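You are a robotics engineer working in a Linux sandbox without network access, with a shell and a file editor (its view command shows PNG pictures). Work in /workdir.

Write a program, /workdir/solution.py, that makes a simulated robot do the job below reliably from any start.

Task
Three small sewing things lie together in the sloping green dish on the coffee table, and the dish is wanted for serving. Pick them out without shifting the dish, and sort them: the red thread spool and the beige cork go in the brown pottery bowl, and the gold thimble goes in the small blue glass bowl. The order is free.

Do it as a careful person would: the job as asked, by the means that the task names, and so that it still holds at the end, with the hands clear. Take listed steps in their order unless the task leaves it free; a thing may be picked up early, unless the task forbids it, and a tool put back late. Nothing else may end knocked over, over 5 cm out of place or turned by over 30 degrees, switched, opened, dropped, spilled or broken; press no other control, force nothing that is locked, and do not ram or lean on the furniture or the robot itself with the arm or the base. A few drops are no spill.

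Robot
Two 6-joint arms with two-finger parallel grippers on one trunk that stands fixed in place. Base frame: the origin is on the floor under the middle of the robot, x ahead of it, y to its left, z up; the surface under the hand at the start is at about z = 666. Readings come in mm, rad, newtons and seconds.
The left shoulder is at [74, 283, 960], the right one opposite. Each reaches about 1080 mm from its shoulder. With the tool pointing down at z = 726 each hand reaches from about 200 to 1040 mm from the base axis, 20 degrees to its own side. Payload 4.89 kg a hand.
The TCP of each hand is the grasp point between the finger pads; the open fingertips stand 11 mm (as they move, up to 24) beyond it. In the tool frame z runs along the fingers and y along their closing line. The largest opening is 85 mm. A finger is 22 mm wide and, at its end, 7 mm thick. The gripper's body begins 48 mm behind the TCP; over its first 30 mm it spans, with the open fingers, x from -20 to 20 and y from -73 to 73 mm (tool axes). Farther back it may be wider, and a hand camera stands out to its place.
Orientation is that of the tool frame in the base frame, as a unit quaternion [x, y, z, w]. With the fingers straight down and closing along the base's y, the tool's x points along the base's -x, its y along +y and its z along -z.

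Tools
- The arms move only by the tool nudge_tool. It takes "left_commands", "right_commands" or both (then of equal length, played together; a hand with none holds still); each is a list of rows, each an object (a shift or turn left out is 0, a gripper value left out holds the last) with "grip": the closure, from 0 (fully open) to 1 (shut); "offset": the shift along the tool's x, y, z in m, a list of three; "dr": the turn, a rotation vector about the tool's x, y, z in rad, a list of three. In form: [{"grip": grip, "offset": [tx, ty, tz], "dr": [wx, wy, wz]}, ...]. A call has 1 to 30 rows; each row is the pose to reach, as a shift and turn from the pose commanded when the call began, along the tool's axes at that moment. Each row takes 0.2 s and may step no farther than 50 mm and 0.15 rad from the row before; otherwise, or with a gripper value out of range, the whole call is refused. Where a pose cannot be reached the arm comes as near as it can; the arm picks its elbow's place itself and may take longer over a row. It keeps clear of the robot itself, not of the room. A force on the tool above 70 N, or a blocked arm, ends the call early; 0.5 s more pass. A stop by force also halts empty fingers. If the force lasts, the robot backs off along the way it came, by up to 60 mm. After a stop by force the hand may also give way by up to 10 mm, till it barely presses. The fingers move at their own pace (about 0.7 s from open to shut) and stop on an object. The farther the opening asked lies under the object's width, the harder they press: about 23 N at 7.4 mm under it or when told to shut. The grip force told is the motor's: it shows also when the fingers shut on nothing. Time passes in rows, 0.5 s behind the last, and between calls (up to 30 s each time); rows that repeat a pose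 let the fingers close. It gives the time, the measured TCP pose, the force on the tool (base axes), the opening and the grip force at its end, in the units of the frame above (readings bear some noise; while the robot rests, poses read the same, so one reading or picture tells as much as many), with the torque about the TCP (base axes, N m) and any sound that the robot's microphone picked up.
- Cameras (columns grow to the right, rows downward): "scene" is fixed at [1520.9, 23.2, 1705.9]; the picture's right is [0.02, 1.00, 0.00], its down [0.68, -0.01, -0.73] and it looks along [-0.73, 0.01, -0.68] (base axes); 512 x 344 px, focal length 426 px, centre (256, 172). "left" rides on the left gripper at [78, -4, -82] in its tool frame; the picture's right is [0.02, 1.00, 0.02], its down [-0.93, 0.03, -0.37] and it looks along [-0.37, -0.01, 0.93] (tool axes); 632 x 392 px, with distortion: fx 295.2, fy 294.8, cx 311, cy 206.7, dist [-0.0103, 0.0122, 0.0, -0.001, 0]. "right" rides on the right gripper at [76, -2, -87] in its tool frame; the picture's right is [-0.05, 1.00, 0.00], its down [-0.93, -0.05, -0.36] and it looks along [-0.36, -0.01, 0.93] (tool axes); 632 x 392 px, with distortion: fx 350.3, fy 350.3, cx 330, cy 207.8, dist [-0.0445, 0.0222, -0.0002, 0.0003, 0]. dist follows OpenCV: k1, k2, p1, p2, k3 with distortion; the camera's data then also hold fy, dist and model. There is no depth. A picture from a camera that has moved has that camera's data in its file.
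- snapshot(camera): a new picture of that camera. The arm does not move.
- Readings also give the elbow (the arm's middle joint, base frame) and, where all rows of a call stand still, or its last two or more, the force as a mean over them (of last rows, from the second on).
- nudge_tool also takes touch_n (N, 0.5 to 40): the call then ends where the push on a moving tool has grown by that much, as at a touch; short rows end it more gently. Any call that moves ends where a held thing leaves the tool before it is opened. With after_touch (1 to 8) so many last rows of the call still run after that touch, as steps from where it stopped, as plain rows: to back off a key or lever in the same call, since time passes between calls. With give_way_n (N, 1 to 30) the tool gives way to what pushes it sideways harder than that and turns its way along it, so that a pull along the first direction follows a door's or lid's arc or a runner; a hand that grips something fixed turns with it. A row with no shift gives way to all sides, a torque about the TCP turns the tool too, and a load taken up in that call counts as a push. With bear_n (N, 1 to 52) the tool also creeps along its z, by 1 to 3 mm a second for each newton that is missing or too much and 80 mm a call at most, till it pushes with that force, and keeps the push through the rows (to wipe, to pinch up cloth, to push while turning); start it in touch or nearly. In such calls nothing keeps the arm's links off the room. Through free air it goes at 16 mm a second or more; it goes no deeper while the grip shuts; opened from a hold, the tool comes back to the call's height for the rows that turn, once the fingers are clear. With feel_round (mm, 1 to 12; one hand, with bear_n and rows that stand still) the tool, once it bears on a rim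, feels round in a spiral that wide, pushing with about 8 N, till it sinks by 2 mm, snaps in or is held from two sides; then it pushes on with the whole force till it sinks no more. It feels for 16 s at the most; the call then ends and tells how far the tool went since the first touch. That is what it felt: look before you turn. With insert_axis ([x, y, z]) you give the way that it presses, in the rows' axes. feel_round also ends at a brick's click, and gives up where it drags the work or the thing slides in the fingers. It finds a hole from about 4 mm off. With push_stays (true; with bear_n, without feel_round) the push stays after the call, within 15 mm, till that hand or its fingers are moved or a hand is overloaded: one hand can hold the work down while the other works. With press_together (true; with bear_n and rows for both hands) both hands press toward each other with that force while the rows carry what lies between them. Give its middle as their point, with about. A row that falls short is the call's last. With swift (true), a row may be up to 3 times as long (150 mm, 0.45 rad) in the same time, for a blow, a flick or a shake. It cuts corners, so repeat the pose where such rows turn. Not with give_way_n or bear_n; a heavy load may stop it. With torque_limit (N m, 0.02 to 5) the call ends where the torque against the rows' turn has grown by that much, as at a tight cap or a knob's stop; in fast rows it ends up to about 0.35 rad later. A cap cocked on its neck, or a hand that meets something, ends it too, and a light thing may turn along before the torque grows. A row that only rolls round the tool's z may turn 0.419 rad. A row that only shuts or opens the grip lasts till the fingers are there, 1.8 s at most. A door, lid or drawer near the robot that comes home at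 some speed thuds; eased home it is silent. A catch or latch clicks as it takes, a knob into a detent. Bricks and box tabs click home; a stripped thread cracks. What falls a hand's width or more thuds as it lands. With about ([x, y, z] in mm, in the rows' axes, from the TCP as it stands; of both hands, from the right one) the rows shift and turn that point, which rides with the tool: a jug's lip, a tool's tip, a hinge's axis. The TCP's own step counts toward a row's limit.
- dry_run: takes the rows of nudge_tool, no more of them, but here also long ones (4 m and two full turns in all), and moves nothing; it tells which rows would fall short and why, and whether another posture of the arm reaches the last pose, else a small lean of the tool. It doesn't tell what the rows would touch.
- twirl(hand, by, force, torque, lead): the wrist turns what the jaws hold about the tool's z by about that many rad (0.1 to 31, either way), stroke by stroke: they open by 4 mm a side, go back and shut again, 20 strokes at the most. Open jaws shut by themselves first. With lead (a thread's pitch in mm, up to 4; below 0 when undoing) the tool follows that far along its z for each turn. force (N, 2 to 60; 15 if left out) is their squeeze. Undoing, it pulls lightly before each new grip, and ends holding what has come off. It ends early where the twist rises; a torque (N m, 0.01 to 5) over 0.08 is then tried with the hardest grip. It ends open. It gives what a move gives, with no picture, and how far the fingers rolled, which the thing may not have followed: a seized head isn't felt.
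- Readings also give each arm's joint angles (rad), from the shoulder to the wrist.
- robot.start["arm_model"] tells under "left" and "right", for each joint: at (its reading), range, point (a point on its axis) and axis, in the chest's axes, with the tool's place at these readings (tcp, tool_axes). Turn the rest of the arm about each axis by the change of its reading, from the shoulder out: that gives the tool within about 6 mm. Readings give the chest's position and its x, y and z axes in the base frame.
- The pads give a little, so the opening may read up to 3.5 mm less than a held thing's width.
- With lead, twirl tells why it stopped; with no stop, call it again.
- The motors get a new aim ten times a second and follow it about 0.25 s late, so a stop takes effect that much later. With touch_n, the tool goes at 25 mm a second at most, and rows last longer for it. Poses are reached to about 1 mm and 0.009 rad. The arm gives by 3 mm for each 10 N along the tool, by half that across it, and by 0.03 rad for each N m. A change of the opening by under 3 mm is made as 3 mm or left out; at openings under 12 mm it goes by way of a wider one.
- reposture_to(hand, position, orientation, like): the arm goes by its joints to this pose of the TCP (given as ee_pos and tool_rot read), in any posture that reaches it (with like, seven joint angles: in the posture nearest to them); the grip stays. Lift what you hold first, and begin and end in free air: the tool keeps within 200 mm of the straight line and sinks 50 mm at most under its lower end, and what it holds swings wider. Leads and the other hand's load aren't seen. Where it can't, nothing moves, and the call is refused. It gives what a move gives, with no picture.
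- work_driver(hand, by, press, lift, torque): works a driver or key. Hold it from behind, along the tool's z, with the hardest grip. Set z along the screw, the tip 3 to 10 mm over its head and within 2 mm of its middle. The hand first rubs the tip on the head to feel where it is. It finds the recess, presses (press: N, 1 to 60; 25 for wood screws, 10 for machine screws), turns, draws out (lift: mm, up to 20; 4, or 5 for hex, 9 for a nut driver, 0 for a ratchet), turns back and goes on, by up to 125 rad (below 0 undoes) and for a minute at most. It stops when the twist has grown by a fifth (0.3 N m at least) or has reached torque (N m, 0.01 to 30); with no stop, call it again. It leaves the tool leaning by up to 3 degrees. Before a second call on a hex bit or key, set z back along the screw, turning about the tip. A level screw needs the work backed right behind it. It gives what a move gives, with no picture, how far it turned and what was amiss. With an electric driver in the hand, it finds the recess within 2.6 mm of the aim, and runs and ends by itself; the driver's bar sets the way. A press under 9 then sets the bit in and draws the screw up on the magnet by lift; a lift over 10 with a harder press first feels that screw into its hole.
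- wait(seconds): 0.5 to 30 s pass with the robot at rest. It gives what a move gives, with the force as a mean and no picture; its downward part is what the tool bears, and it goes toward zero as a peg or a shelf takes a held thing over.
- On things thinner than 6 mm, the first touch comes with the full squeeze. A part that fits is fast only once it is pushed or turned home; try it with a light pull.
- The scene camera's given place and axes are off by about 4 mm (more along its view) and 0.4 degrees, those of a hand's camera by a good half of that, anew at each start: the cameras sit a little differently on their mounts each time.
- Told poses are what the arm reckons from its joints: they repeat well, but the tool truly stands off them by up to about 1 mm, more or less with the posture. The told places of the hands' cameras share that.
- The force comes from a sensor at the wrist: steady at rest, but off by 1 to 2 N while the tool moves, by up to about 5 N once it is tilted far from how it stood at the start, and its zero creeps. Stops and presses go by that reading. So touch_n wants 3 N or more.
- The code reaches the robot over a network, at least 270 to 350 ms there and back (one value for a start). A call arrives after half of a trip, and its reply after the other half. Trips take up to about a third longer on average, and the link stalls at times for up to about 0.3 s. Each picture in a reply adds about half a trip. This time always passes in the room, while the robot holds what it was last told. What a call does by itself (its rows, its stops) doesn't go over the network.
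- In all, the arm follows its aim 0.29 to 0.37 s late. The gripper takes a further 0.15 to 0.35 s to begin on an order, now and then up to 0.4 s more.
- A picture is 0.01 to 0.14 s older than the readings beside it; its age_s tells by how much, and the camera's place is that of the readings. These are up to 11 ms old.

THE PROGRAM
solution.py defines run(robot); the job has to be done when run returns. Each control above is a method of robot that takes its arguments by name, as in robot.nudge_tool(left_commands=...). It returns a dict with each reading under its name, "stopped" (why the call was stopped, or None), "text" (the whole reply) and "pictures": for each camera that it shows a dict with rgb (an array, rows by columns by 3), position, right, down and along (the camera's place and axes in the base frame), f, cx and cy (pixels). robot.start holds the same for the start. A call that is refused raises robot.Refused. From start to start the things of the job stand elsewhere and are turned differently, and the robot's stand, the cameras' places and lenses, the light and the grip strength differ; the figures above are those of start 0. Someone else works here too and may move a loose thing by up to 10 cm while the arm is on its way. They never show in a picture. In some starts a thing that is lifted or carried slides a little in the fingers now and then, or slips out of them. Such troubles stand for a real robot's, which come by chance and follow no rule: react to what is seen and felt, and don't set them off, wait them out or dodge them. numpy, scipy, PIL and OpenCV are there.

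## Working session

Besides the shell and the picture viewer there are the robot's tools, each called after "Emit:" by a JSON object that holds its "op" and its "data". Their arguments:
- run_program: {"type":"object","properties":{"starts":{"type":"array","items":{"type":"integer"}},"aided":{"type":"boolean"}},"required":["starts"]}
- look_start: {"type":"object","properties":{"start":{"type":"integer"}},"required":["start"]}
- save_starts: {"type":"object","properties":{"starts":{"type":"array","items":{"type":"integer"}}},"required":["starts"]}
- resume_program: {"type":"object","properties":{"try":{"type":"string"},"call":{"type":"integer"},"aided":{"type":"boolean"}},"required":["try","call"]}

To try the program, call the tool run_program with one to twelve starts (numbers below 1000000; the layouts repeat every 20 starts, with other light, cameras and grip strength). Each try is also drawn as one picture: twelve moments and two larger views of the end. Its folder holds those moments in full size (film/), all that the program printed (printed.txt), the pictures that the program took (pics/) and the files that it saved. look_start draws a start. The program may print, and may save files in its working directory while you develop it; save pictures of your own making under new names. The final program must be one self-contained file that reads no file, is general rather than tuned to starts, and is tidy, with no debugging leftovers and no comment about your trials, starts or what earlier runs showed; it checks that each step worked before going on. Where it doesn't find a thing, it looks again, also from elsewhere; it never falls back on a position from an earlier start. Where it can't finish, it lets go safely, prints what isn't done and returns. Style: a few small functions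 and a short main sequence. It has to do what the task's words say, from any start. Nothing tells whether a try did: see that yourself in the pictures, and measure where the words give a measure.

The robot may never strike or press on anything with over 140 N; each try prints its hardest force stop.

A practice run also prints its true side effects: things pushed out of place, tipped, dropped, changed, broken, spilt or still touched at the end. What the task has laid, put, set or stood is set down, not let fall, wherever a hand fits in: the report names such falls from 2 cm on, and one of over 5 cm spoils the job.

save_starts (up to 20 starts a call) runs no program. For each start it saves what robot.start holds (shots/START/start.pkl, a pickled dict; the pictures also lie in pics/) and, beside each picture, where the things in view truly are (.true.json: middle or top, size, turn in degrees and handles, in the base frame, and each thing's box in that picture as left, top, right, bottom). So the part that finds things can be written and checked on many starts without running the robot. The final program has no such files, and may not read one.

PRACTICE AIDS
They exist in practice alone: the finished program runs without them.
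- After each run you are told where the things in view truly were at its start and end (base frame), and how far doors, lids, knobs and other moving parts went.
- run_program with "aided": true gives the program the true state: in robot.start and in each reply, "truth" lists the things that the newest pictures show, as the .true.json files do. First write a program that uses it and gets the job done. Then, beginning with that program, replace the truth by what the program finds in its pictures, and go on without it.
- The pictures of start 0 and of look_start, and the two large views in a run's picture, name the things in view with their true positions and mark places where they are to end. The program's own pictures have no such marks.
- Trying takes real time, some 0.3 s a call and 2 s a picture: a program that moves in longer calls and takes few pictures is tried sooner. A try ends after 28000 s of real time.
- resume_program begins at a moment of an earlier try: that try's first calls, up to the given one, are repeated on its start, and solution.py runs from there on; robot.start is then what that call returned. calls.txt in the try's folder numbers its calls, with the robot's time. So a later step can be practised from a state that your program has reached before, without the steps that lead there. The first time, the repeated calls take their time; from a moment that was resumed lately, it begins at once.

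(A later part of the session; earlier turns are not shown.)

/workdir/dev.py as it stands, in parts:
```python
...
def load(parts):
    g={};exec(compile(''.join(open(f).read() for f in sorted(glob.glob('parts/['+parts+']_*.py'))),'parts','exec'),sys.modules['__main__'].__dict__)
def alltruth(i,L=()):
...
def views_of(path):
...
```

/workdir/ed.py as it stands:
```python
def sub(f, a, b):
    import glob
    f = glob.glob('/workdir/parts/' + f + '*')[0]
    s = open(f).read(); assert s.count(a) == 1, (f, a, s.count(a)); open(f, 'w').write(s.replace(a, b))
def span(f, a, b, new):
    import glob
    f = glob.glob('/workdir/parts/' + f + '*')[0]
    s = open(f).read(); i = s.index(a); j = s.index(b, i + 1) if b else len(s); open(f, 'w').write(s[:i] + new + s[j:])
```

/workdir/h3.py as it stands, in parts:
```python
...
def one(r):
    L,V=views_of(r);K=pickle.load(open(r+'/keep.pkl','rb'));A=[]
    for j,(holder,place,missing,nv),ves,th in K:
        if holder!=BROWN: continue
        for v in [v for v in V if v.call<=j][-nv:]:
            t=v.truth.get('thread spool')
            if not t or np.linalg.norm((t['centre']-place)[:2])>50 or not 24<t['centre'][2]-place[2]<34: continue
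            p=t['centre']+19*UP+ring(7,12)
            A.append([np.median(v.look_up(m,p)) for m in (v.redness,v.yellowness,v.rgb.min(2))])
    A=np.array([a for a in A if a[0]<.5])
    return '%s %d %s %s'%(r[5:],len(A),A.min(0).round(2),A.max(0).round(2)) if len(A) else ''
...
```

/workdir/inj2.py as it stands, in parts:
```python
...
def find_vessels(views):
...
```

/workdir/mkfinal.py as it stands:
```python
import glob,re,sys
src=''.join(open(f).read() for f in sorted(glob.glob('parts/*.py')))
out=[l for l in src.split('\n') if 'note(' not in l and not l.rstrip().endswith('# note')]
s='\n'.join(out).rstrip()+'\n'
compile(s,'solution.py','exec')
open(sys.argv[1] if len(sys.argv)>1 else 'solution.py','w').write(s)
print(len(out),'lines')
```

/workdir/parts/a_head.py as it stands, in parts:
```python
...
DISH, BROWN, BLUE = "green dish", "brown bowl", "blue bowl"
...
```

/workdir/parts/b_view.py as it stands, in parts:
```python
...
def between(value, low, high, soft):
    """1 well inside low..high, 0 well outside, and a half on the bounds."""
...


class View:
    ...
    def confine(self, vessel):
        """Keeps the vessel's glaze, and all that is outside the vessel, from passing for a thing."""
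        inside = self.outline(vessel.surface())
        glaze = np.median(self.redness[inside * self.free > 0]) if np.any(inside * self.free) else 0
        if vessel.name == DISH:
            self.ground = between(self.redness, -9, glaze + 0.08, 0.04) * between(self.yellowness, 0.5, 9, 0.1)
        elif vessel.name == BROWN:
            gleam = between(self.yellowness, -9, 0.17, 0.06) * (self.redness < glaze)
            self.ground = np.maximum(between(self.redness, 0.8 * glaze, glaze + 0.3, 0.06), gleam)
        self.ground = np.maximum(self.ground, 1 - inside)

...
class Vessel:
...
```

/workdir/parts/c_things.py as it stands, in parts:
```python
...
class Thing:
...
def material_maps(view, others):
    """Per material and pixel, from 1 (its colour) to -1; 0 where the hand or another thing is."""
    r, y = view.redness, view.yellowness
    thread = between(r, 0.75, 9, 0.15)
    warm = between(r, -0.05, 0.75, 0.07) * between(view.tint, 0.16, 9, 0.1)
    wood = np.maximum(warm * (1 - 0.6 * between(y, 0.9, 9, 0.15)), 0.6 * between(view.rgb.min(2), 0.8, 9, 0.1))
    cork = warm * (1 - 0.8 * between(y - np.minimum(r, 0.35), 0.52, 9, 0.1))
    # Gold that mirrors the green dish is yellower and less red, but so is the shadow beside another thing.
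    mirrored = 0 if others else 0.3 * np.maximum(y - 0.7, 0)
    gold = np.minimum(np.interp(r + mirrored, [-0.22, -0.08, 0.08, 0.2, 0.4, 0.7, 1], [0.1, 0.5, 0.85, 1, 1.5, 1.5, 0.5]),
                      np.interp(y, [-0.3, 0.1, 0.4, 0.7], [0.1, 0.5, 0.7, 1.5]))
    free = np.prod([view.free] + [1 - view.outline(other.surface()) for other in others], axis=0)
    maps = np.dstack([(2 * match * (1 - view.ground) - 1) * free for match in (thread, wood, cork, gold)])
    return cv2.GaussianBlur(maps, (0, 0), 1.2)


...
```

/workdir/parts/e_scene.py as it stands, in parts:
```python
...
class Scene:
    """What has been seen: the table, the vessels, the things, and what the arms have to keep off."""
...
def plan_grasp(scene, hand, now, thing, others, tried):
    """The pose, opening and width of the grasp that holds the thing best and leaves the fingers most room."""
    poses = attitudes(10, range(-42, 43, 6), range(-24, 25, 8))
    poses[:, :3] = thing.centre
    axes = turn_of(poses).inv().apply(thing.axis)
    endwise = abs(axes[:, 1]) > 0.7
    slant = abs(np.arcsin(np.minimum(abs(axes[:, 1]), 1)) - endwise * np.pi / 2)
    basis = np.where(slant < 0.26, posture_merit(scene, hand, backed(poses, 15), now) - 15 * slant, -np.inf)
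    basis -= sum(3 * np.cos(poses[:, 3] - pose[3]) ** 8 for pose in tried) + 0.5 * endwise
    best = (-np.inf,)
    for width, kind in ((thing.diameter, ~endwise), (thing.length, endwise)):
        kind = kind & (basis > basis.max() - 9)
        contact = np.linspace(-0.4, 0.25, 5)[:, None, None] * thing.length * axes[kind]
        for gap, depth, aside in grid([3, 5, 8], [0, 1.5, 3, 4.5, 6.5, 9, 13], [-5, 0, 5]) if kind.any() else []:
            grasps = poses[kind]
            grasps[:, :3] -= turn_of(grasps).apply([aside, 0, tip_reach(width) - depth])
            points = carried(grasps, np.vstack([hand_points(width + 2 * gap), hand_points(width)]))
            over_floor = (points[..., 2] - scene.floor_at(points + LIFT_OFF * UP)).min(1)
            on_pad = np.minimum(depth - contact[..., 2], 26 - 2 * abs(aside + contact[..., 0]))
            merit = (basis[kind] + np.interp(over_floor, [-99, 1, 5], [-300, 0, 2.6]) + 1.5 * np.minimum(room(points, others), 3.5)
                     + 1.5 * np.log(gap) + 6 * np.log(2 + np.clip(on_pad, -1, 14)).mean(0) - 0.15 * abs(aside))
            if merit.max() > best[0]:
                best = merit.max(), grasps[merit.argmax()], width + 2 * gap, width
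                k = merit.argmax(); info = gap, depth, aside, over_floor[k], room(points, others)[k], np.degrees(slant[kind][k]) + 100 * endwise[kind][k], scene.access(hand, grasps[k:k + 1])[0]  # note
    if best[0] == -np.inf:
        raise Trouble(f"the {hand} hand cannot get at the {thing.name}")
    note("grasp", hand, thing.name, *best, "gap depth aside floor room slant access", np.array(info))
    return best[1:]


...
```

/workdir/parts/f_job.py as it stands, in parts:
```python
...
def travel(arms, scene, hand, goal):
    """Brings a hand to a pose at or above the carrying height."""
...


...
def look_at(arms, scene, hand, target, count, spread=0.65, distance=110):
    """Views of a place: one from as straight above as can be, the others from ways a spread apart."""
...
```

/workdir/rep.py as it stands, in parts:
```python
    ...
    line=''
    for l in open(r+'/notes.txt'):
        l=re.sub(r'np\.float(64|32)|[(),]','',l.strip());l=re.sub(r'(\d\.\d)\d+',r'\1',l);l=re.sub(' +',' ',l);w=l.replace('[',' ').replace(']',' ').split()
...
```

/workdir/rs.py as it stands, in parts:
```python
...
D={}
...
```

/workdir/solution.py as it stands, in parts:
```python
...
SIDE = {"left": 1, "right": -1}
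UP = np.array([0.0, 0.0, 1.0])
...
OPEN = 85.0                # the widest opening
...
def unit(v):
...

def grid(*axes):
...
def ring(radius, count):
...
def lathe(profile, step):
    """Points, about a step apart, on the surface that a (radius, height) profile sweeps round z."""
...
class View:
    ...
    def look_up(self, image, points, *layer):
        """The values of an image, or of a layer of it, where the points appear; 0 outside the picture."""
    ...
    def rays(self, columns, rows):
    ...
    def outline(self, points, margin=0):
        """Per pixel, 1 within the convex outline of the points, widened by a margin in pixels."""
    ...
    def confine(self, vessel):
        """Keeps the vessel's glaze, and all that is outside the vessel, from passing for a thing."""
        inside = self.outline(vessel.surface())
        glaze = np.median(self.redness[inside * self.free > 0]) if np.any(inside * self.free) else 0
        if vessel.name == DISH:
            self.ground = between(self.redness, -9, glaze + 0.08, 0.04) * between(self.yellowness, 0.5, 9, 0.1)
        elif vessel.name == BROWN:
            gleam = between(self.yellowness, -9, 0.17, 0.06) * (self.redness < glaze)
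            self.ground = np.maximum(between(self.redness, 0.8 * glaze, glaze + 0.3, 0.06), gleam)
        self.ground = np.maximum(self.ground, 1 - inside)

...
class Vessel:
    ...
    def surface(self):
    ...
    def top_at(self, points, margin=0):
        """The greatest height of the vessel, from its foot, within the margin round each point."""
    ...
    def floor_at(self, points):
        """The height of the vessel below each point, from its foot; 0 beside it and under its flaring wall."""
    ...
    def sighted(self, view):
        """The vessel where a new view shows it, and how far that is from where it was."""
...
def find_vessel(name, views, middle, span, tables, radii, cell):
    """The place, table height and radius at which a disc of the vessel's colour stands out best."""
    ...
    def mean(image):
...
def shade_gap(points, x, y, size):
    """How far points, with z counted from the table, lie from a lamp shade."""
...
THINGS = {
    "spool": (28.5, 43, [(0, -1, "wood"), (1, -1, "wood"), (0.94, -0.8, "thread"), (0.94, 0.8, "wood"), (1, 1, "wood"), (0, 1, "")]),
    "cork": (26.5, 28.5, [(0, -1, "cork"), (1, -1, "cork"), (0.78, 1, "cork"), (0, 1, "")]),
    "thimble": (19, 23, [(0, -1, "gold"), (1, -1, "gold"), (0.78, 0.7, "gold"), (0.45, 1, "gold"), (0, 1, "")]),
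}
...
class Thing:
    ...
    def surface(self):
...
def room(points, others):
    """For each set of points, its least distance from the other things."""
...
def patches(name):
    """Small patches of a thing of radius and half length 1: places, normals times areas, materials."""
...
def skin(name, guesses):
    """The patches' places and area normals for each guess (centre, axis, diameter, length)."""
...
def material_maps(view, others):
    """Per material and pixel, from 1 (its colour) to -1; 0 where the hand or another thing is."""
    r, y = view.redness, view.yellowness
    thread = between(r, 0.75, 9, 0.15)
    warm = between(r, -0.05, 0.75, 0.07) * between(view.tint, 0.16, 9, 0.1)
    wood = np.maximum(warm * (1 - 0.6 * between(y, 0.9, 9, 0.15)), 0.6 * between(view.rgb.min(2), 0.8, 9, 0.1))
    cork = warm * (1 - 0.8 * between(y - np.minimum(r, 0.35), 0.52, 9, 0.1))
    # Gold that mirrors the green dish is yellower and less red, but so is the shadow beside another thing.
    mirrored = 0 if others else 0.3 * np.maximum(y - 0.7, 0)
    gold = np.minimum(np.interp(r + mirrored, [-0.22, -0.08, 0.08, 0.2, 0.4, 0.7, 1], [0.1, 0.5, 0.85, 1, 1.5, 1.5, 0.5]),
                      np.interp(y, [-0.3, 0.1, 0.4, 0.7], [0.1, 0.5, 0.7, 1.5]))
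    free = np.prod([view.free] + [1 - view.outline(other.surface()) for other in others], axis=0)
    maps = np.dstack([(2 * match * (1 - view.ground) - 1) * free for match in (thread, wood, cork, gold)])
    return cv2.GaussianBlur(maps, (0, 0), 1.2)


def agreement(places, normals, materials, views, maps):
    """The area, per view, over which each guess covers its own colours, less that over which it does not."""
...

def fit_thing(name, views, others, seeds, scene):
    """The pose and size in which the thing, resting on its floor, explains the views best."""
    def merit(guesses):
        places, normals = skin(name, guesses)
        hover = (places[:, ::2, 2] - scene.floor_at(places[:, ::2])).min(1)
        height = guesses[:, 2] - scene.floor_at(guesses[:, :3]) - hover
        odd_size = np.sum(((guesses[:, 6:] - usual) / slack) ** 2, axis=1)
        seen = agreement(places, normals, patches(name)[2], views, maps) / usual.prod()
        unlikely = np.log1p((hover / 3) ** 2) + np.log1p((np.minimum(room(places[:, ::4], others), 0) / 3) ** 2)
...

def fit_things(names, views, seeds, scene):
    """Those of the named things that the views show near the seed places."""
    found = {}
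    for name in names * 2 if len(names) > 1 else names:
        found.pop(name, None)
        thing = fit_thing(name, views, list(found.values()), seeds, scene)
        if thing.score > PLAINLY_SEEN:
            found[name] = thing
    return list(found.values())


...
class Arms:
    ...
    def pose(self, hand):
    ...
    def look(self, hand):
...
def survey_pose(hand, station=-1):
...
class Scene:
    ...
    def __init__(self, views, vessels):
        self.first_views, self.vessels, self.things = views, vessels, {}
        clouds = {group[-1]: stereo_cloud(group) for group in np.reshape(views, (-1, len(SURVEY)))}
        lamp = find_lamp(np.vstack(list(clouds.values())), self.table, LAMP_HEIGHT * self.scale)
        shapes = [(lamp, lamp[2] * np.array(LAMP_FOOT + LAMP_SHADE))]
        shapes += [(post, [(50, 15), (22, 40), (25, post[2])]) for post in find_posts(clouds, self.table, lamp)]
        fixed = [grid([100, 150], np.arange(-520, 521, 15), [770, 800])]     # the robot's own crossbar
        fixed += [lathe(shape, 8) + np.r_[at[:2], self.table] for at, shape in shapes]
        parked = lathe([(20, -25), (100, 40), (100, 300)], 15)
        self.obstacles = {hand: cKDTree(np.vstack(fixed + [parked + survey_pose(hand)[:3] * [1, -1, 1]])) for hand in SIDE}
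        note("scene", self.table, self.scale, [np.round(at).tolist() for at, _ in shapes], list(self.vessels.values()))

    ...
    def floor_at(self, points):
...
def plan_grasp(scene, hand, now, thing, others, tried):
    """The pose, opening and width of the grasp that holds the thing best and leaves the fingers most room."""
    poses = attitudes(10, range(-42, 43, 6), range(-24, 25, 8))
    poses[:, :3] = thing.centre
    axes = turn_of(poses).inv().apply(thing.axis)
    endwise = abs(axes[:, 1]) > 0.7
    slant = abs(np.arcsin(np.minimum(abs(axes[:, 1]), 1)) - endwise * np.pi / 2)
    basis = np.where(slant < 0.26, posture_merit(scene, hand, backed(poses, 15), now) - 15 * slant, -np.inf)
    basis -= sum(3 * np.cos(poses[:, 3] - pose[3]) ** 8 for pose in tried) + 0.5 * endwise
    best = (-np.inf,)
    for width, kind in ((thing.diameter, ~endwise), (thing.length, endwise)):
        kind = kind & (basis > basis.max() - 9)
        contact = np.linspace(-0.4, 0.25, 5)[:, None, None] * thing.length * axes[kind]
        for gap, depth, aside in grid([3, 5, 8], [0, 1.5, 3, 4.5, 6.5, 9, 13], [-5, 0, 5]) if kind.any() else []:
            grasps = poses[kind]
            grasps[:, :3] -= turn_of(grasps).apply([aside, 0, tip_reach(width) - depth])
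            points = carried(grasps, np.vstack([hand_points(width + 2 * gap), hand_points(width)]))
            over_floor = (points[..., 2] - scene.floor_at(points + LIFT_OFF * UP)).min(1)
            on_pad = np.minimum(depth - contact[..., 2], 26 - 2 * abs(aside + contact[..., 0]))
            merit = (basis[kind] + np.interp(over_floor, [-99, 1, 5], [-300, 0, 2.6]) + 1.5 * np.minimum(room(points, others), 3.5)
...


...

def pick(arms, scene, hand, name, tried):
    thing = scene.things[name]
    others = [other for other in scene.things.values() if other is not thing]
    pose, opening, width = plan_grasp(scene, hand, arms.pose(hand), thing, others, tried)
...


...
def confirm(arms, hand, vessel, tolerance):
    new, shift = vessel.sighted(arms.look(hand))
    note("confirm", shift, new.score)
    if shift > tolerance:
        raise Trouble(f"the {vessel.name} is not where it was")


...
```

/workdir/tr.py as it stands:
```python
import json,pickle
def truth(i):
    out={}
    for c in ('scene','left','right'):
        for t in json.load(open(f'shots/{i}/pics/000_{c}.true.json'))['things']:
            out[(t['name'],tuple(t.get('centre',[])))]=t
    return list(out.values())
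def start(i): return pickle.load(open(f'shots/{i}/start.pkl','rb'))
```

```bash
cd /workdir && python - <<'EOF'
from ed import *
sub('c','thread = between(r, 0.75, 9, 0.15)','thread = 1.3 * between(r, 0.75, 9, 0.15)')
sub('c','''    wood = np.maximum(warm * (1 - 0.6 * between(y, 0.9, 9, 0.15)), 0.6 * between(view.rgb.min(2), 0.8, 9, 0.1))
''','''    pale = between(view.rgb.min(2), 0.6, 9, 0.1) * np.interp(y, [0.05, 0.15], [0.6, 1])
    wood = np.maximum(warm * (1 - 0.6 * between(y, 0.9, 9, 0.15)), pale)
''')
sub('b','''gleam = between(self.yellowness, -9, 0.17, 0.06) * (self.redness < glaze)''','''gleam = between(self.yellowness, -9, 0.17, 0.06) * between(self.redness, self.yellowness - 0.13, glaze, 0.04)''')
EOF
cat > gp.py <<'EOF'
from dev import *
import os
N=[]
def note(*a,**k): N.append(a)
load('abcdef')
from multiprocessing import Pool
cv2.setNumThreads(1);np.set_printoptions(precision=1,suppress=True,linewidth=200)
def scene_of(r):
    f='/tmp/sc_'+r[5:]+'.pkl'
    if not os.path.exists(f):
        L,V=views_of(r);sc=Scene(V[:6],find_vessels(V[:6]));sc.first_views=None;pickle.dump(vars(sc),open(f,'wb'))
    sc=Scene.__new__(Scene);sc.__dict__=pickle.load(open(f,'rb'));return sc
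def cases(r,name):
    K={k[0]:k for k in pickle.load(open(r+'/keep.pkl','rb'))};sc=scene_of(r)
    for l in open(r+'/notes.txt'):
        w=l.replace('[',' ').replace(']',' ').split()
        if len(w)>3 and w[1]=='grasp' and w[3]==name:
            j,_,ves,th=K[int(w[0])];sc.vessels={n:Vessel(n,f,R,1) for n,(f,R) in ves.items()};sc.things={n:Thing(**t) for n,t in th.items()}
            yield j,sc,w[2],np.array(w[5:11],float),sc.things[name],[t for n,t in sc.things.items() if n!=name]
def one(r):
    out=[]
    for j,sc,h,now,t,others in cases(r,'thimble'):
        d=sc.vessels[DISH];s='%s:%d r%.0f ax%s'%(r[5:],j,np.linalg.norm((t.centre-d.foot)[:2]),t.axis)
        def pl(t):
            try: p=plan_grasp(sc,h,now,t,others,[]);i=N[-1][-1];return ' | l%.0f g%.0f d%.1f a%.0f f%.1f s%.0f'%(np.degrees(np.hypot(*p[0][4:])),*i[:4],i[5])
            except Trouble: return ' | none'
        s+=pl(t)
        if '-c' in sys.argv: s+=pl(replace(t,centre=np.r_[d.foot[:2],t.centre[2]]))
        out.append(s)
    return '\n'.join(out)
if __name__=='__main__':
  with Pool(2) as p:
    for s in p.imap(one,[a for a in sys.argv[1:] if a[0]!='-']): print(s)
EOF
time python gp.py -c runs/01[6-8]_*
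```

```text
016_start200:93 r20 ax[ 1.  -0.  -0.2] | l25 g3 d0.0 a-5 f0.3 s14 | l24 g8 d1.5 a-5 f0.9 s114
016_start200:108 r8 ax[ 0.6 -0.8 -0.1] | l30 g3 d3.0 a0 f0.9 s105 | l24 g8 d1.5 a-5 f1.1 s114
016_start202:95 r19 ax[ 0.9 -0.3 -0.1] | l25 g3 d0.0 a5 f1.1 s104 | l24 g8 d4.5 a5 f1.5 s105
016_start204:84 r15 ax[-0.5 -0.9 -0.1] | l30 g8 d6.5 a5 f0.9 s2 | l24 g8 d6.5 a5 f1.6 s104
016_start206:80 r18 ax[-0.5 -0.9 -0. ] | l30 g8 d4.5 a5 f2.0 s1 | l30 g8 d4.5 a5 f2.0 s102
016_start213:110 r19 ax[-0.5 -0.9 -0. ] | l31 g8 d3.0 a5 f0.8 s1 | l30 g8 d4.5 a5 f1.8 s101
016_start215:81 r16 ax[-0.4 -0.9 -0. ] | l30 g8 d6.5 a5 f1.1 s4 | l24 g8 d6.5 a5 f1.4 s104
016_start216:80 r19 ax[-0.9  0.3 -0.2] | l25 g8 d4.5 a5 f1.1 s5 | l24 g8 d6.5 a5 f1.5 s5
016_start216:119 r18 ax[-0.  0.  1.] | l30 g8 d9.0 a5 f1.5 s2 | l24 g8 d9.0 a5 f1.6 s1
016_start217:80 r16 ax[-1.   0.1 -0.1] | l30 g8 d6.5 a5 f0.8 s5 | l24 g8 d6.5 a5 f1.0 s106
016_start218:80 r15 ax[-0.9  0.4 -0. ] | l30 g8 d6.5 a5 f0.7 s2 | l24 g8 d6.5 a5 f1.0 s102
016_start219:80 r18 ax[-0.6 -0.8 -0.1] | l30 g8 d4.5 a5 f1.8 s6 | l30 g8 d4.5 a5 f1.8 s4
016_start219:141 r23 ax[-0.1 -0.2  1. ] | l30 g8 d6.5 a0 f2.0 s3 | l30 g8 d9.0 a5 f2.8 s3
017_start200:154 r21 ax[ 1.  -0.1 -0.3] | l24 g8 d1.5 a5 f0.2 s100 | l20 g8 d3.0 a5 f2.1 s108
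017_start221:149 r19 ax[ 0.1 -0.9 -0.4] | l31 g8 d4.5 a5 f1.2 s6 | l31 g8 d4.5 a5 f1.2 s6
017_start223:152 r20 ax[ 0.3 -0.9 -0.4] | l43 g3 d1.5 a-5 f1.4 s4 | l43 g8 d1.5 a-5 f1.3 s4
017_start225:136 r23 ax[ 0.7 -0.7 -0. ] | l20 g3 d1.5 a5 f0.3 s108 | l30 g8 d6.5 a5 f1.2 s102
017_start227:136 r17 ax[-0.5 -0.9 -0. ] | l30 g8 d6.5 a5 f0.7 s2 | l30 g8 d4.5 a5 f2.5 s102
017_start237:153 r16 ax[-1.   0.  -0.1] | l30 g8 d4.5 a5 f1.2 s8 | l24 g8 d4.5 a5 f1.5 s106
018_start240:94 r21 ax[ 1.  -0.3 -0. ] | l20 g8 d1.5 a0 f0.8 s3 | l24 g8 d4.5 a5 f2.0 s102
018_start240:138 r22 ax[ 0.9 -0.3 -0.2] | l20 g5 d1.5 a0 f1.3 s1 | l20 g8 d3.0 a5 f1.2 s106
018_start241:92 r19 ax[-0.  -1.  -0.1] | l30 g8 d4.5 a5 f1.8 s9 | l24 g8 d4.5 a5 f2.1 s105
018_start243:94 r20 ax[ 0.1 -1.  -0.2] | l43 g5 d0.0 a-5 f0.8 s9 | l30 g8 d4.5 a5 f1.0 s114
018_start245:92 r23 ax[ 0.8 -0.5 -0.3] | l24 g8 d0.0 a5 f1.1 s104 | l25 g8 d3.0 a5 f1.2 s110
018_start247:92 r18 ax[-0.5 -0.8 -0.1] | l30 g8 d4.5 a5 f0.8 s2 | l24 g8 d4.5 a5 f1.6 s2
018_start248:92 r16 ax[-0.7 -0.7 -0.1] | l30 g8 d4.5 a5 f2.3 s1 | l24 g8 d6.5 a5 f0.9 s1
018_start249:93 r17 ax[-0.4 -0.9 -0.1] | l30 g5 d4.5 a5 f2.3 s4 | l24 g8 d4.5 a5 f2.6 s4
018_start249:108 r198 ax[-1.  0. -0.] | l0 g8 d6.5 a0 f2.4 s2 | l18 g8 d0.0 a5 f-1.3 s2
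018_start250:96 r17 ax[ 0.3 -1.   0.1] | l43 g8 d1.5 a-5 f1.1 s3 | l24 g8 d4.5 a5 f2.4 s106
018_start250:111 r18 ax[ 0.  -1.  -0.1] | l20 g5 d1.5 a5 f0.9 s112 | l24 g8 d4.5 a5 f1.3 s105
018_start251:92 r18 ax[-0.4 -0.9  0. ] | l30 g8 d6.5 a5 f1.3 s3 | l24 g8 d6.5 a5 f2.1 s104
018_start252:92 r21 ax[-1.   0.2 -0.2] | l30 g8 d4.5 a5 f1.4 s0 | l30 g8 d4.5 a5 f1.4 s0
018_start254:190 r18 ax[-0.3 -0.9 -0.1] | l30 g8 d6.5 a5 f0.8 s1 | l24 g8 d6.5 a5 f1.1 s105
018_start256:92 r27 ax[-0.6  0.   0.8] | l31 g8 d6.5 a0 f1.1 s0 | l24 g8 d9.0 a5 f4.1 s1
real	3m24.227s
user	6m21.314s
sys	0m13.506s
```

```bash
cd /workdir && python - <<'EOF'
from ed import *
sub('e','[0, 1.5, 3, 4.5, 6.5, 9, 13]','[*range(9), 10, 13]')
EOF
(time python refit.py runs/018_* runs/017_* runs/015_start{5,10,14,9} runs/016_start2{00,16,19} > /tmp/rf.txt) 2>&1 | grep real; python rs.py
```

```text
real	6m42.249s
018_start240 126:No FALSE-thimble0.07
018_start250 38:gr MISS-thimble
018_start251 111:bl FALSE-cork0.10
018_start251 111:bl MISS-thimble
017_start200 196:bl FALSE-cork0.03
017_start200 196:bl MISS-thimble
017_start227 177:bl FALSE-cork0.13
017_start227 177:bl MISS-thimble
015_start14 61:br FALSE-thimble0.13
015_start9 149:No FALSE-cork0.18
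015_start9 172:bl FALSE-cork0.15
015_start9 172:bl MISS-thimble
016_start200 141:gr FALSE-thimble0.14
('No', 'c') 2 score min (0.64, '015_start10:99:No') med 0.70 err med 1.5 max (2, '015_start10:99:No')
('No', 's') 3 score min (0.68, '015_start10:39:No') med 0.97 err med 1.0 max (3, '015_start14:38:No')
('No', 't') 4 score min (0.32, '018_start249:108:No') med 0.62 err med 1.5 max (2, '015_start5:187:No')
('bl', 't') 21 score min (0.32, '017_start221:190:bl') med 0.51 err med 2.0 max (3, '018_start249:131:bl')
('br', 'c') 24 score min (0.28, '018_start252:86:br') med 0.48 err med 3.0 max (9, '018_start245:86:br')
('br', 's') 49 score min (0.4, '015_start5:156:br') med 0.63 err med 2.0 max (4, '015_start9:127:br')
('gr', 'c') 51 score min (0.4, '018_start256:38:gr') med 0.71 err med 2.0 max (3, '018_start243:67:gr')
('gr', 's') 25 score min (0.54, '015_start9:22:gr') med 0.65 err med 2.0 max (4, '018_start243:39:gr')
('gr', 't') 77 score min (0.22, '015_start10:22:gr') med 0.63 err med 2.0 max (48, '018_start243:39:gr')
```

```bash
cd /workdir && python mkfinal.py && python - <<'EOF'
import ast,re,collections
s=open('solution.py').read();t=ast.parse(s)
words=collections.Counter(n.id if isinstance(n,ast.Name) else n.attr for n in ast.walk(t) if isinstance(n,(ast.Name,ast.Attribute)) and isinstance(n.ctx,ast.Load))
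for n in ast.walk(t):
    if isinstance(n,(ast.FunctionDef,ast.ClassDef)) and not words[n.name]: print('unused def',n.name)
    if isinstance(n,ast.alias) and not words[n.asname or n.name]: print('unused import',n.name)
    if isinstance(n,ast.Attribute) and isinstance(n.ctx,ast.Store) and not words[n.attr]: print('unused attr',n.attr)
    if isinstance(n,ast.FunctionDef):
        loads={m.id for m in ast.walk(n) if isinstance(m,ast.Name) and isinstance(m.ctx,ast.Load)}
        st={m.id for m in ast.walk(n) if isinstance(m,ast.Name) and isinstance(m.ctx,ast.Store)}|{a.arg for a in n.args.args}
        if st-loads-{'_','self'}: print(n.name,st-loads-{'_','self'})
        if n.end_lineno-n.lineno>24: print('long',n.name,n.end_lineno-n.lineno)
for n in t.body:
    if isinstance(n,ast.Assign):
        for m in ast.walk(n.targets[0]):
            if isinstance(m,ast.Name) and not words[m.id]: print('unused const',m.id)
for i,l in enumerate(s.split('\n')):
    if len(l)>120: print(i+1,len(l),l.strip()[:150])
print(re.findall(r'truth|open\(|note|pickle',s))
EOF
```

```text
1037 lines
long fit_thing 28
long plan_grasp 25
confirm {'new'}
unused def run
unused def __init__
unused def __init__
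unused def __init__
165 121 gleam = between(self.yellowness, -9, 0.17, 0.06) * between(self.redness, self.yellowness - 0.13, glaze, 0.04)
262 129 dish = find_vessel(DISH, views, dish.foot, 170, dish.foot[2] + np.arange(-14, 15, 2), dish.radius + np.arange(-6, 7, 1.5), 2)
315 125 points = np.vstack([cloud[view.look_up(view.outline(shade), cloud) == 0] for view, cloud in clouds.items()]) - table * UP
317 121 points = points[(shade_gap(points, *lamp) > 30) & (np.linalg.norm(points[:, :2] - lamp[:2], axis=1) > 0.6 * lamp[2])]
333 133 "spool": (28.5, 43, [(0, -1, "wood"), (1, -1, "wood"), (0.94, -0.8, "thread"), (0.94, 0.8, "wood"), (1, 1, "wood"), (0, 1, "")]),
402 122 gold = np.minimum(np.interp(r + mirrored, [-0.22, -0.08, 0.08, 0.2, 0.4, 0.7, 1], [0.1, 0.5, 0.85, 1, 1.5, 1.5, 0.5]),
433 124 votes = sum(view.look_up(cv2.blur(np.maximum(evidence[..., patches(name)[2].min()], 0), (17, 17)), seeds).clip(0) ** 0.5
435 127 guesses = np.c_[seeds[rng.choice(np.argsort(-votes)[:40], 400)], unit(rng.normal(size=(400, 3))), np.tile(usual, (400, 1))]
464 125 nearer = [other for other in others if np.linalg.norm(other.centre - view.eye) < np.linalg.norm(thing.centre - view.eye)]
565 126 self.reading = self.robot.nudge_tool(**{hand + "_commands": [{"grip": float(np.clip(1 - opening / OPEN, 0, 1))}] * 2})
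570 125 self.held = replace(thing, centre=inverse.apply(thing.centre - pose[:3]) * [1, 0, 1], axis=inverse.apply(thing.axis))
606 123 self.obstacles = {hand: cKDTree(np.vstack(fixed + [parked + survey_pose(hand)[:3] * [1, -1, 1]])) for hand in SIDE}
655 121 near = [vessel for vessel in self.vessels.values() if np.linalg.norm(middle - vessel.foot) < vessel.radius + 180]
688 132 shifts = np.random.default_rng(0).normal(size=(300, 6)) * [100, 100, 100, 0.6, 0.15, 0.15] * np.linspace(0, 2, 300)[:, None]
704 125 for wide, out, back in ((11, 0, 28), (11, 11, 28), (11, 15, 35), (14, 21, 41), (14, 28, 47), (20, 34, 55), (20, 39, 68)):
741 131 merit = (basis[kind] + np.interp(over_floor, [-99, 1, 5], [-300, 0, 2.6]) + 1.5 * np.minimum(room(points, others), 3.5)
759 124 for spot in np.vstack([ring(share * vessel.radius, 12 if share else 1) for share in (0, 0.12, 0.24, 0.33, 0.44, 0.55)]):
766 146 merit = np.interp(room(points, others), [-15, 1, 8], [-75, -9, 0]) - 0.7 * fall - 2 * askew - 0.3 * abs(np.linalg.norm(spot) - off_centre)
847 124 blocked = sum(np.mean(rays[..., 2] < scene.table + vessel.top_at(rays, 8), axis=0) for vessel in scene.vessels.values())
902 131 seeds = seeds[(np.linalg.norm((seeds - place)[:, :2], axis=1) < radius) & (abs(seeds[:, 2] - scene.floor_at(seeds) - 22) < 16)]
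[]
```

```bash
cd /workdir && python - <<'EOF'
from ed import *
sub('b','''            gleam = between(self.yellowness, -9, 0.17, 0.06) * between(self.redness, self.yellowness - 0.13, glaze, 0.04)
            self.ground = np.maximum(between(self.redness, 0.8 * glaze, glaze + 0.3, 0.06), gleam)
''','''            gleam = between(y, -9, 0.17, 0.06) * between(r, y - 0.13, glaze, 0.04)
            self.ground = np.maximum(between(r, 0.8 * glaze, glaze + 0.3, 0.06), gleam)
''')
sub('b','''        inside = self.outline(vessel.surface())
        glaze = np.median(self.redness[inside * self.free > 0])''','''        r, y, inside = self.redness, self.yellowness, self.outline(vessel.surface())
        glaze = np.median(r[inside * self.free > 0])''')
sub('b','between(self.redness, -9, glaze + 0.08, 0.04) * between(self.yellowness, 0.5, 9, 0.1)','between(r, -9, glaze + 0.08, 0.04) * between(y, 0.5, 9, 0.1)')
sub('b','''    dish = find_vessel(DISH, views, dish.foot, 170, dish.foot[2] + np.arange(-14, 15, 2), dish.radius + np.arange(-6, 7, 1.5), 2)
''','''    tables, sizes = dish.foot[2] + np.arange(-14, 15, 2), dish.radius + np.arange(-6, 7, 1.5)
    dish = find_vessel(DISH, views, dish.foot, 170, tables, sizes, 2)
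''')
sub('b','''    points = np.vstack([cloud[view.look_up(view.outline(shade), cloud) == 0] for view, cloud in clouds.items()]) - table * UP
    points = points[(points[:, 2] > 100) & (points[:, 2] < 260) & (points[:, 0] > 240)]
    points = points[(shade_gap(points, *lamp) > 30) & (np.linalg.norm(points[:, :2] - lamp[:2], axis=1) > 0.6 * lamp[2])]
''','''    beside_shade = [cloud[view.look_up(view.outline(shade), cloud) == 0] for view, cloud in clouds.items()]
    points = np.vstack(beside_shade) - table * UP
    off_lamp = (shade_gap(points, *lamp) > 30) & (np.linalg.norm(points[:, :2] - lamp[:2], axis=1) > 0.6 * lamp[2])
    points = points[off_lamp & (points[:, 2] > 100) & (points[:, 2] < 260) & (points[:, 0] > 240)]
''')
sub('c','''(0.94, -0.8, "thread"), (0.94, 0.8, "wood"),''','''(0.94, -0.8, "thread"),
                         (0.94, 0.8, "wood"),''')
sub('c','''    mirrored = 0 if others else 0.3 * np.maximum(y - 0.7, 0)
    gold = np.minimum(np.interp(r + mirrored, ''','''    redder = r if others else r + 0.3 * np.maximum(y - 0.7, 0)
    gold = np.minimum(np.interp(redder, ''')
span('c','def fit_thing(','def fit_things(','''def likely_seeds(name, views, maps, seeds):
    """The seed places at which most views show the thing's main colour."""
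    colours = [cv2.blur(np.maximum(evidence[..., patches(name)[2].min()], 0), (17, 17)) for evidence in maps]
    votes = sum(view.look_up(colour, seeds).clip(0) ** 0.5 for view, colour in zip(views, colours))
    return seeds[np.argsort(-votes)[:40]]


def climb(merit, guesses, slack, rng):
    """Improves the best guesses by ever smaller random steps; gives the winner and its merit."""
    best = guesses[np.argsort(-merit(guesses))]
    for count, spread, flip in ((12, 1, False), (4, 0.5, True), (1, 0.25, True), (1, 0.1, False)):
        best = np.vstack([best[:count]] + flip * [best[:count] * [1, 1, 1, -1, -1, -1, 1, 1]])
        for _ in range(7):
            changes = rng.normal(size=(120 // len(best), len(best), 8)) * np.r_[2.5, 2.5, 2.5, 0.3, 0.3, 0.3, slack]
            changes *= np.linspace(0, 1.5 * spread, len(changes))[:, None, None]
            merits = merit((best + changes).reshape(-1, 8)).reshape(changes.shape[:2])
            best = best + changes[merits.argmax(0), range(len(best))]
            best[:, 3:6] = unit(best[:, 3:6])
        best = best[np.argsort(-merits.max(0))]
    return best[0], merits.max()


def fit_thing(name, views, others, seeds, scene):
    """The pose and size in which the thing, resting on its floor, explains the views best."""
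    def merit(guesses):
        places, normals = skin(name, guesses)
        hover = (places[:, ::2, 2] - scene.floor_at(places[:, ::2])).min(1)
        overlap = np.minimum(room(places[:, ::4], others), 0)
        height = guesses[:, 2] - scene.floor_at(guesses[:, :3]) - hover
        odd_size = np.sum(((guesses[:, 6:] - usual) / slack) ** 2, axis=1)
        seen = agreement(places, normals, patches(name)[2], views, maps) / usual.prod()
        unlikely = np.log1p((hover / 3) ** 2) + np.log1p((overlap / 3) ** 2)
        return seen - 0.008 * odd_size - 0.04 * unlikely - 0.12 * (height / usual[1] - 0.4)

    rng = np.random.default_rng(1)
    usual = scene.scale * np.array(THINGS[name][:2])
    slack = usual * (0.06 if name == "thimble" else 0.02)
    maps = [material_maps(view, others) for view in views]
    centres = rng.choice(likely_seeds(name, views, maps, seeds), 400)
    best, score = climb(merit, np.c_[centres, unit(rng.normal(size=(400, 3))), np.tile(usual, (400, 1))], slack, rng)
    return Thing(name, best[:3], best[3:6], *best[6:], score)


''')
sub('c','''    nearer = [other for other in others if np.linalg.norm(other.centre - view.eye) < np.linalg.norm(thing.centre - view.eye)]
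''','''    distance = np.linalg.norm(thing.centre - view.eye)
    nearer = [other for other in others if np.linalg.norm(other.centre - view.eye) < distance]
''')
sub('d','''        self.reading = self.robot.nudge_tool(**{hand + "_commands": [{"grip": float(np.clip(1 - opening / OPEN, 0, 1))}] * 2})
''','''        row = {"grip": float(np.clip(1 - opening / OPEN, 0, 1))}
        self.reading = self.robot.nudge_tool(**{hand + "_commands": [row, row]})
''')
sub('d','''        self.held = replace(thing, centre=inverse.apply(thing.centre - pose[:3]) * [1, 0, 1], axis=inverse.apply(thing.axis))
''','''        centre = inverse.apply(thing.centre - pose[:3]) * [1, 0, 1]
        self.held = replace(thing, centre=centre, axis=inverse.apply(thing.axis))
''')
sub('e','''        self.obstacles = {hand: cKDTree(np.vstack(fixed + [parked + survey_pose(hand)[:3] * [1, -1, 1]])) for hand in SIDE}
''','''        self.obstacles = {hand: cKDTree(np.vstack(fixed + [other_hand + survey_pose(hand)[:3] * [1, -1, 1]]))
                          for hand in SIDE}
''')
sub('e','parked = lathe(','other_hand = lathe(')
sub('e','''        near = [vessel for vessel in self.vessels.values() if np.linalg.norm(middle - vessel.foot) < vessel.radius + 180]
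        return self.table + sum(vessel.floor_at(points) for vessel in near)
''','''        return self.table + sum(vessel.floor_at(points) for vessel in self.vessels.values()
                                if np.linalg.norm(middle - vessel.foot) < vessel.radius + 180)
''')
sub('e','''[100, 100, 100, 0.6, 0.15, 0.15] * np.linspace(0, 2, 300)[:, None]
        shifts[:, 2] = abs(shifts[:, 2])
        for shift in shifts:''','''[100, 100, 100, 0.6, 0.15, 0.15]
        shifts[:, 2] = abs(shifts[:, 2])
        for shift in shifts * np.linspace(0, 2, len(shifts))[:, None]:''')
sub('e','''    for wide, out, back in ((11, 0, 28), (11, 11, 28), (11, 15, 35), (14, 21, 41), (14, 28, 47), (20, 34, 55), (20, 39, 68)):
        points.append(grid([-wide, 0, wide], [half + out], [tip - back]))
''','''    edges = (11, 0, 28), (11, 11, 28), (11, 15, 35), (14, 21, 41), (14, 28, 47), (20, 34, 55), (20, 39, 68)
    points += [grid([-wide, 0, wide], [half + out], [tip - back]) for wide, out, back in edges]
''')
sub('e','''            merit = (basis[kind] + np.interp(over_floor, [-99, 1, 5], [-300, 0, 2.6]) + 1.5 * np.minimum(room(points, others), 3.5)
                     + 1.5 * np.log(gap) + 6 * np.log(2 + np.clip(on_pad, -1, 14)).mean(0) - 0.15 * abs(aside))
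''','''            merit = (basis[kind] + np.interp(over_floor, [-99, 1, 5], [-300, 0, 2.6])
                     + 1.5 * np.minimum(room(points, others), 3.5) + 1.5 * np.log(gap)
                     + 6 * np.log(2 + np.clip(on_pad, -1, 14)).mean(0) - 0.15 * abs(aside))
''')
sub('e','''    best = (-np.inf,)
    for spot in np.vstack([ring(share * vessel.radius, 12 if share else 1) for share in (0, 0.12, 0.24, 0.33, 0.44, 0.55)]):
''','''    spots = [ring(share * vessel.radius, 12 if share else 1) for share in (0, 0.12, 0.24, 0.33, 0.44, 0.55)]
    best = (-np.inf,)
    for spot in np.vstack(spots):
''')
sub('e','''        merit = np.interp(room(points, others), [-15, 1, 8], [-75, -9, 0]) - 0.7 * fall - 2 * askew - 0.3 * abs(np.linalg.norm(spot) - off_centre)
''','''        merit = (np.interp(room(points, others), [-15, 1, 8], [-75, -9, 0]) - 0.7 * fall - 2 * askew
                 - 0.3 * abs(np.linalg.norm(spot) - off_centre))
''')
sub('f','''    blocked = sum(np.mean(rays[..., 2] < scene.table + vessel.top_at(rays, 8), axis=0) for vessel in scene.vessels.values())
''','''    blocked = sum(rays[..., 2] < scene.table + vessel.top_at(rays, 8) for vessel in scene.vessels.values()).mean(0)
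''')
sub('f','''    seeds = seeds[(np.linalg.norm((seeds - place)[:, :2], axis=1) < radius) & (abs(seeds[:, 2] - scene.floor_at(seeds) - 22) < 16)]
''','''    near = np.linalg.norm((seeds - place)[:, :2], axis=1) < radius
    seeds = seeds[near & (abs(seeds[:, 2] - scene.floor_at(seeds) - 22) < 16)]
''')
sub('f','''    new, shift = vessel.sighted(arms.look(hand))
    note("confirm", shift, new.score)
''','''    """Makes sure by a new picture that a vessel has not been moved."""
    _, shift = vessel.sighted(arms.look(hand))
    note("confirm", shift, _.score)
''')
sub('f','''def pick(arms, scene, hand, name, tried):
''','''def pick(arms, scene, hand, name, tried):
    """Grips a thing, if possible in another way than those tried, and lifts it."""
''')
EOF
python mkfinal.py; awk 'length>120' solution.py; sed -n '/^# -* looking/,$p' solution.py
```

```text
1062 lines
# ---------------------------------------------------------------- looking

def survey(arms, shift=0):
    """Lifts both hands high over the table and takes three pictures with each."""
    views = []
    for hand in SIDE:
        high = arms.pose(hand)
        high[2] = SURVEY[0][2]
        arms.go(hand, [high], shift=45)
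        arms.grip(hand, OPEN)
        pictures = []
        for station in range(len(SURVEY)):
            arms.go(hand, [survey_pose(hand, station) + np.r_[shift, np.zeros(5)]], shift=45)
            pictures.append(arms.picture(hand))
        if hand not in arms.mount:
            arms.mount[hand] = mount_error([View(*picture, np.zeros(3)) for picture in pictures])
        views += [View(*picture, arms.mount[hand]) for picture in pictures]
    return views


def find_scene(arms):
    """Surveys the table, and again from other places if something is not seen."""
    views = []
    for shift in (0, -140, 70):
        with reported(arms):
            views += survey(arms, shift)
            return Scene(views, find_vessels(views[-2 * len(SURVEY):]))
    raise Trouble("the table is not as the task tells")


def travel(arms, scene, hand, goal):
    """Brings a hand to a pose at or above the carrying height."""
    lift(arms, scene, hand)
    arms.go(hand, scene.route(hand, arms.pose(hand), goal), shift=22 if arms.held else 35)


def lift(arms, scene, hand):
    raised = scene.raised(arms.pose(hand))
    if arms.pose(hand)[2] < raised[2] - 5:
        arms.go(hand, [raised], shift=8)


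def park(arms, scene, hands):
    for hand in hands:
        if np.linalg.norm(arms.pose(hand) - survey_pose(hand)) > 10:
            travel(arms, scene, hand, survey_pose(hand))


def choose_hand(arms, scene, source, goal):
    """The hand that best reaches both places; the other one is parked."""
    def merit(hand):
        favour = (1.4 if hand == arms.at_work else 1) * 0.4 ** max(arms.setbacks[hand] - 1, 0)
        return favour * scene.ease(hand, source) * min(scene.ease(hand, goal) + 1e-4, 0.15)

    idle, arms.at_work = sorted(SIDE, key=merit)
    park(arms, scene, [idle])
    return arms.at_work


def look_at(arms, scene, hand, target, count, spread=0.65, distance=110):
    """Views of a place: one from as straight above as can be, the others from ways a spread apart."""
    poses = attitudes(20, range(-36, 37, 12), range(-24, 25, 12))
    poses[:, :3] = target + 20 * UP - turn_of(poses).apply([15, 0, distance])
    poses = scene.raised(poses)
    gaps = scene.clearance(hand, poses)
    if gaps.max() <= SAFE_GAP:
        raise Trouble(f"the {hand} hand cannot get to where it has to look")
    poses, gaps = poses[gaps > SAFE_GAP], gaps[gaps > SAFE_GAP]
    ways = unit(carried(poses, CAMERA)[:, 0] - target)
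    rays = target + 15 * UP + np.arange(10, 70, 10)[:, None, None] * ways
    blocked = sum(rays[..., 2] < scene.table + vessel.top_at(rays, 8) for vessel in scene.vessels.values()).mean(0)
    views, worth = [], -np.maximum(np.arccos(ways[:, 2]), 0.2)
    variety = np.random.default_rng(int(arms.reading["time_s"])).random(len(poses))
    basis = 0.01 * np.minimum(gaps, 35) - 2 * blocked + 0.05 * variety
    for _ in range(count):
        turning = np.linalg.norm((poses - arms.pose(hand))[:, 3:], axis=1)
        travel(arms, scene, hand, poses[np.argmax(basis + worth - 0.06 * turning)])
        views.append(arms.look(hand))
        apart = np.min([np.linalg.norm(ways - unit(view.eye - target), axis=1) for view in views], axis=0)
        worth = np.minimum(apart, spread) - np.maximum(np.arccos(ways[:, 2]), spread)
    return views


def update_vessel(scene, name, views):
    """Measures a vessel anew; tells whether it is plainly seen where it was expected."""
    old = scene.vessels[name]
    new, shift = old.sighted(views[-1])
    if shift < 20:
        tables = scene.table + np.arange(-12, 13) if name == DISH and len(views) > 2 else [scene.table]
        new = find_vessel(name, views, new.foot, 1.4 * old.radius, tables, old.radius + np.arange(-3, 4), 1.2)
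    if new.score > 0.3:
        scene.vessels[name] = new
        for vessel in scene.vessels.values():
            vessel.foot[2] = scene.table
    return new.score > 0.3 and shift < 20


def look_into(arms, scene, hand, name):
    """Views into a vessel, following it if it has been moved."""
    count, spread = {DISH: (3, 0.65), BROWN: (3, 0.38), BLUE: (2, 0.28)}[name]
    for _ in range(3):
        views = look_at(arms, scene, hand, scene.vessels[name].foot, count, spread)
        if update_vessel(scene, name, views):
            return views
        update_vessel(scene, name, look_at(arms, scene, hand, scene.vessels[name].foot, 1, distance=230))
    raise Trouble(f"the {name} is not to be seen")


def measure_vessels(arms, scene):
    """Looks closely at each vessel; at the dish first, as it gives the table's height."""
    for name in (DISH, BLUE, BROWN):
        with reported(arms):
            look_into(arms, scene, choose_hand(arms, scene, scene.vessels[DISH].foot, scene.vessels[name].foot), name)


def inspect(arms, scene, hand, place):
    """Finds out which things lie at a place, and how."""
    holder = scene.holder(place)
    expected = scene.things_in(holder)
    if holder:
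        views = look_into(arms, scene, hand, holder)
        place, radius = scene.vessels[holder].foot, scene.vessels[holder].radius - 15
    else:
        views, radius = look_at(arms, scene, hand, np.r_[place[:2], scene.table], 3), 90
    seeds = grid(*[np.arange(-100, 101, 4)] * 2, np.arange(8, 70, 4)) + np.r_[place[:2], scene.table]
    near = np.linalg.norm((seeds - place)[:, :2], axis=1) < radius
    seeds = seeds[near & (abs(seeds[:, 2] - scene.floor_at(seeds) - 22) < 16)]
    for thing in expected:
        del scene.things[thing.name]
    missing = [name for name in THINGS if name not in scene.things and not (arms.held and arms.held.name == name)]
    found = fit_things(missing, [scene.prepared(view, holder) for view in views], seeds, scene)
    scene.things.update({thing.name: thing for thing in found if scene.holder(thing.centre) == holder})


def likely_places(arms, scene, name):
    """Where to look for a thing: where it was last, where the table has changed, and in each vessel."""
    yield scene.things[name].centre if name in scene.things else arms.left_at.get(name, scene.vessels[DISH].foot)
    park(arms, scene, SIDE)
    yield from scene.strays(survey(arms))
    for vessel in VESSELS:
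        yield scene.vessels[vessel].foot


def locate(arms, scene, name):
    """Looks till the thing is found, and gives the hand that has seen it."""
    for place in likely_places(arms, scene, name):
        with reported(arms):
            hand = choose_hand(arms, scene, place, scene.vessels[GOALS[name]].foot)
            inspect(arms, scene, hand, place)
            if name in scene.things:
                return hand
    return None


# ---------------------------------------------------------------- handling

def lower(arms, hand, pose):
    """Feels its way down to a pose; gives how far short of it the hand has stopped."""
    if not arms.move(hand, [backed(pose, 40)], shift=4, touch_n=5):
        arms.move(hand, [pose], shift=1.5, touch_n=4)
    return (pose - arms.pose(hand))[:3] @ turn_of(pose).apply(UP)


def pick(arms, scene, hand, name, tried):
    """Grips a thing, if possible in another way than those tried, and lifts it."""
    thing = scene.things[name]
    others = [other for other in scene.things.values() if other is not thing]
    pose, opening, width = plan_grasp(scene, hand, arms.pose(hand), thing, others, tried)
    travel(arms, scene, hand, scene.raised(pose))
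    arms.grip(hand, opening)
    if not still_there(thing, others, scene.prepared(arms.look(hand), scene.holder(thing.centre))):
        raise Trouble(f"the {name} is not where it was")
    tried.append(pose)
    if lower(arms, hand, pose) > 4:
        raise Trouble(f"the fingers met something on the way to the {name}")
    if arms.reading["stopped"]:
        arms.go(hand, [backed(arms.pose(hand), 2)])
    arms.grip(hand, 0)
    del scene.things[name]
    if not max(EMPTY, 0.55 * width) < arms.opening(hand) < width + 5:
        arms.grip(hand, opening)
        raise Trouble(f"the fingers did not close on the {name}")
    arms.take_over(hand, thing)
    arms.go(hand, [arms.pose(hand) + np.r_[LIFT_OFF * UP, 0, 0, 0]], shift=4)
    lift(arms, scene, hand)


def release(arms, scene, hand):
    arms.grip(hand, arms.opening(hand) + RELEASE)
    arms.part_with(hand)
    lift(arms, scene, hand)


def confirm(arms, hand, vessel, tolerance):
    """Makes sure by a new picture that a vessel has not been moved."""
    _, shift = vessel.sighted(arms.look(hand))
    if shift > tolerance:
        raise Trouble(f"the {vessel.name} is not where it was")


def set_down(arms, scene, hand, goal):
    """Sets the held thing down in a bowl; after a setback, with a new look and more leeway."""
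    leeway = min(16 + 8 * sum(arms.setbacks.values()), 32)
    if arms.setbacks:
        inspect(arms, scene, hand, scene.vessels[goal].foot)
    pose = plan_set_down(scene, hand, arms.pose(hand), arms.held, arms.opening(hand), scene.vessels[goal])
    travel(arms, scene, hand, scene.raised(pose))
    confirm(arms, hand, scene.vessels[goal], 0.4 * leeway)
    if lower(arms, hand, backed(pose, -2)) > leeway:
        raise Trouble(f"something is in the way in the {goal}")
    confirm(arms, hand, scene.vessels[goal], 16 + leeway)
    release(arms, scene, hand)


def put_back(arms, scene, hand, pose):
    """Sets the held thing down where it was taken or, if there is no way there, below the hand."""
    with reported(arms):
        travel(arms, scene, hand, scene.raised(pose))
    with reported(arms):
        if arms.held:
            lower(arms, hand, arms.pose(hand) + pose - scene.raised(pose))
            release(arms, scene, hand)


# ---------------------------------------------------------------- the job

@contextmanager
def reported(arms):
    """Tells of a step that went wrong, and lets the job go on."""
    try:
        yield
    except (Trouble, arms.robot.Refused) as trouble:
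        print("Trouble:", trouble)
        arms.setbacks[arms.at_work] += 1


def sort_thing(arms, scene, name):
    """Works till the thing is seen in its bowl, and tells whether it is."""
    tried = []
    arms.setbacks.clear()
    for _ in range(ATTEMPTS):
        with reported(arms):
            if not arms.held:
                hand = locate(arms, scene, name)
                if not hand or scene.is_sorted(name):
                    return bool(hand)
                pick(arms, scene, hand, name, tried)
            set_down(arms, scene, hand, GOALS[name])
    if arms.held:
        put_back(arms, scene, hand, tried[-1])
    return False


def run(robot):
    arms, done = Arms(robot), dict.fromkeys(GOALS, False)
    with reported(arms):
        scene = find_scene(arms)
        measure_vessels(arms, scene)
        for name in 2 * list(GOALS):     # the second round checks the first and makes up for it
            done[name] = not arms.held and sort_thing(arms, scene, name)
        park(arms, scene, SIDE)
    for name, goal in GOALS.items():
        print(f"The {name} is in the {goal}." if done[name] else f"Not done: the {name} was not seen in the {goal}.")
```

```bash
cd /workdir && python - <<'EOF'
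s=open('parts/f_job.py').read()
i,j=s.index('def travel('),s.index('def look_at(')
block=s[i:j];s=s[:i]+s[j:]
head='# ---------------------------------------------------------------- looking\n'
s=s.replace(head,'# ---------------------------------------------------------------- moving\n\n'+block+head)
open('parts/f_job.py','w').write(s)
EOF
python mkfinal.py; python -c "import solution"; cp solution.py final_a.py; md5sum solution.py
```

```text
1064 lines
381b66c3583f1c6d9d46902d4a391ae2  solution.py
```

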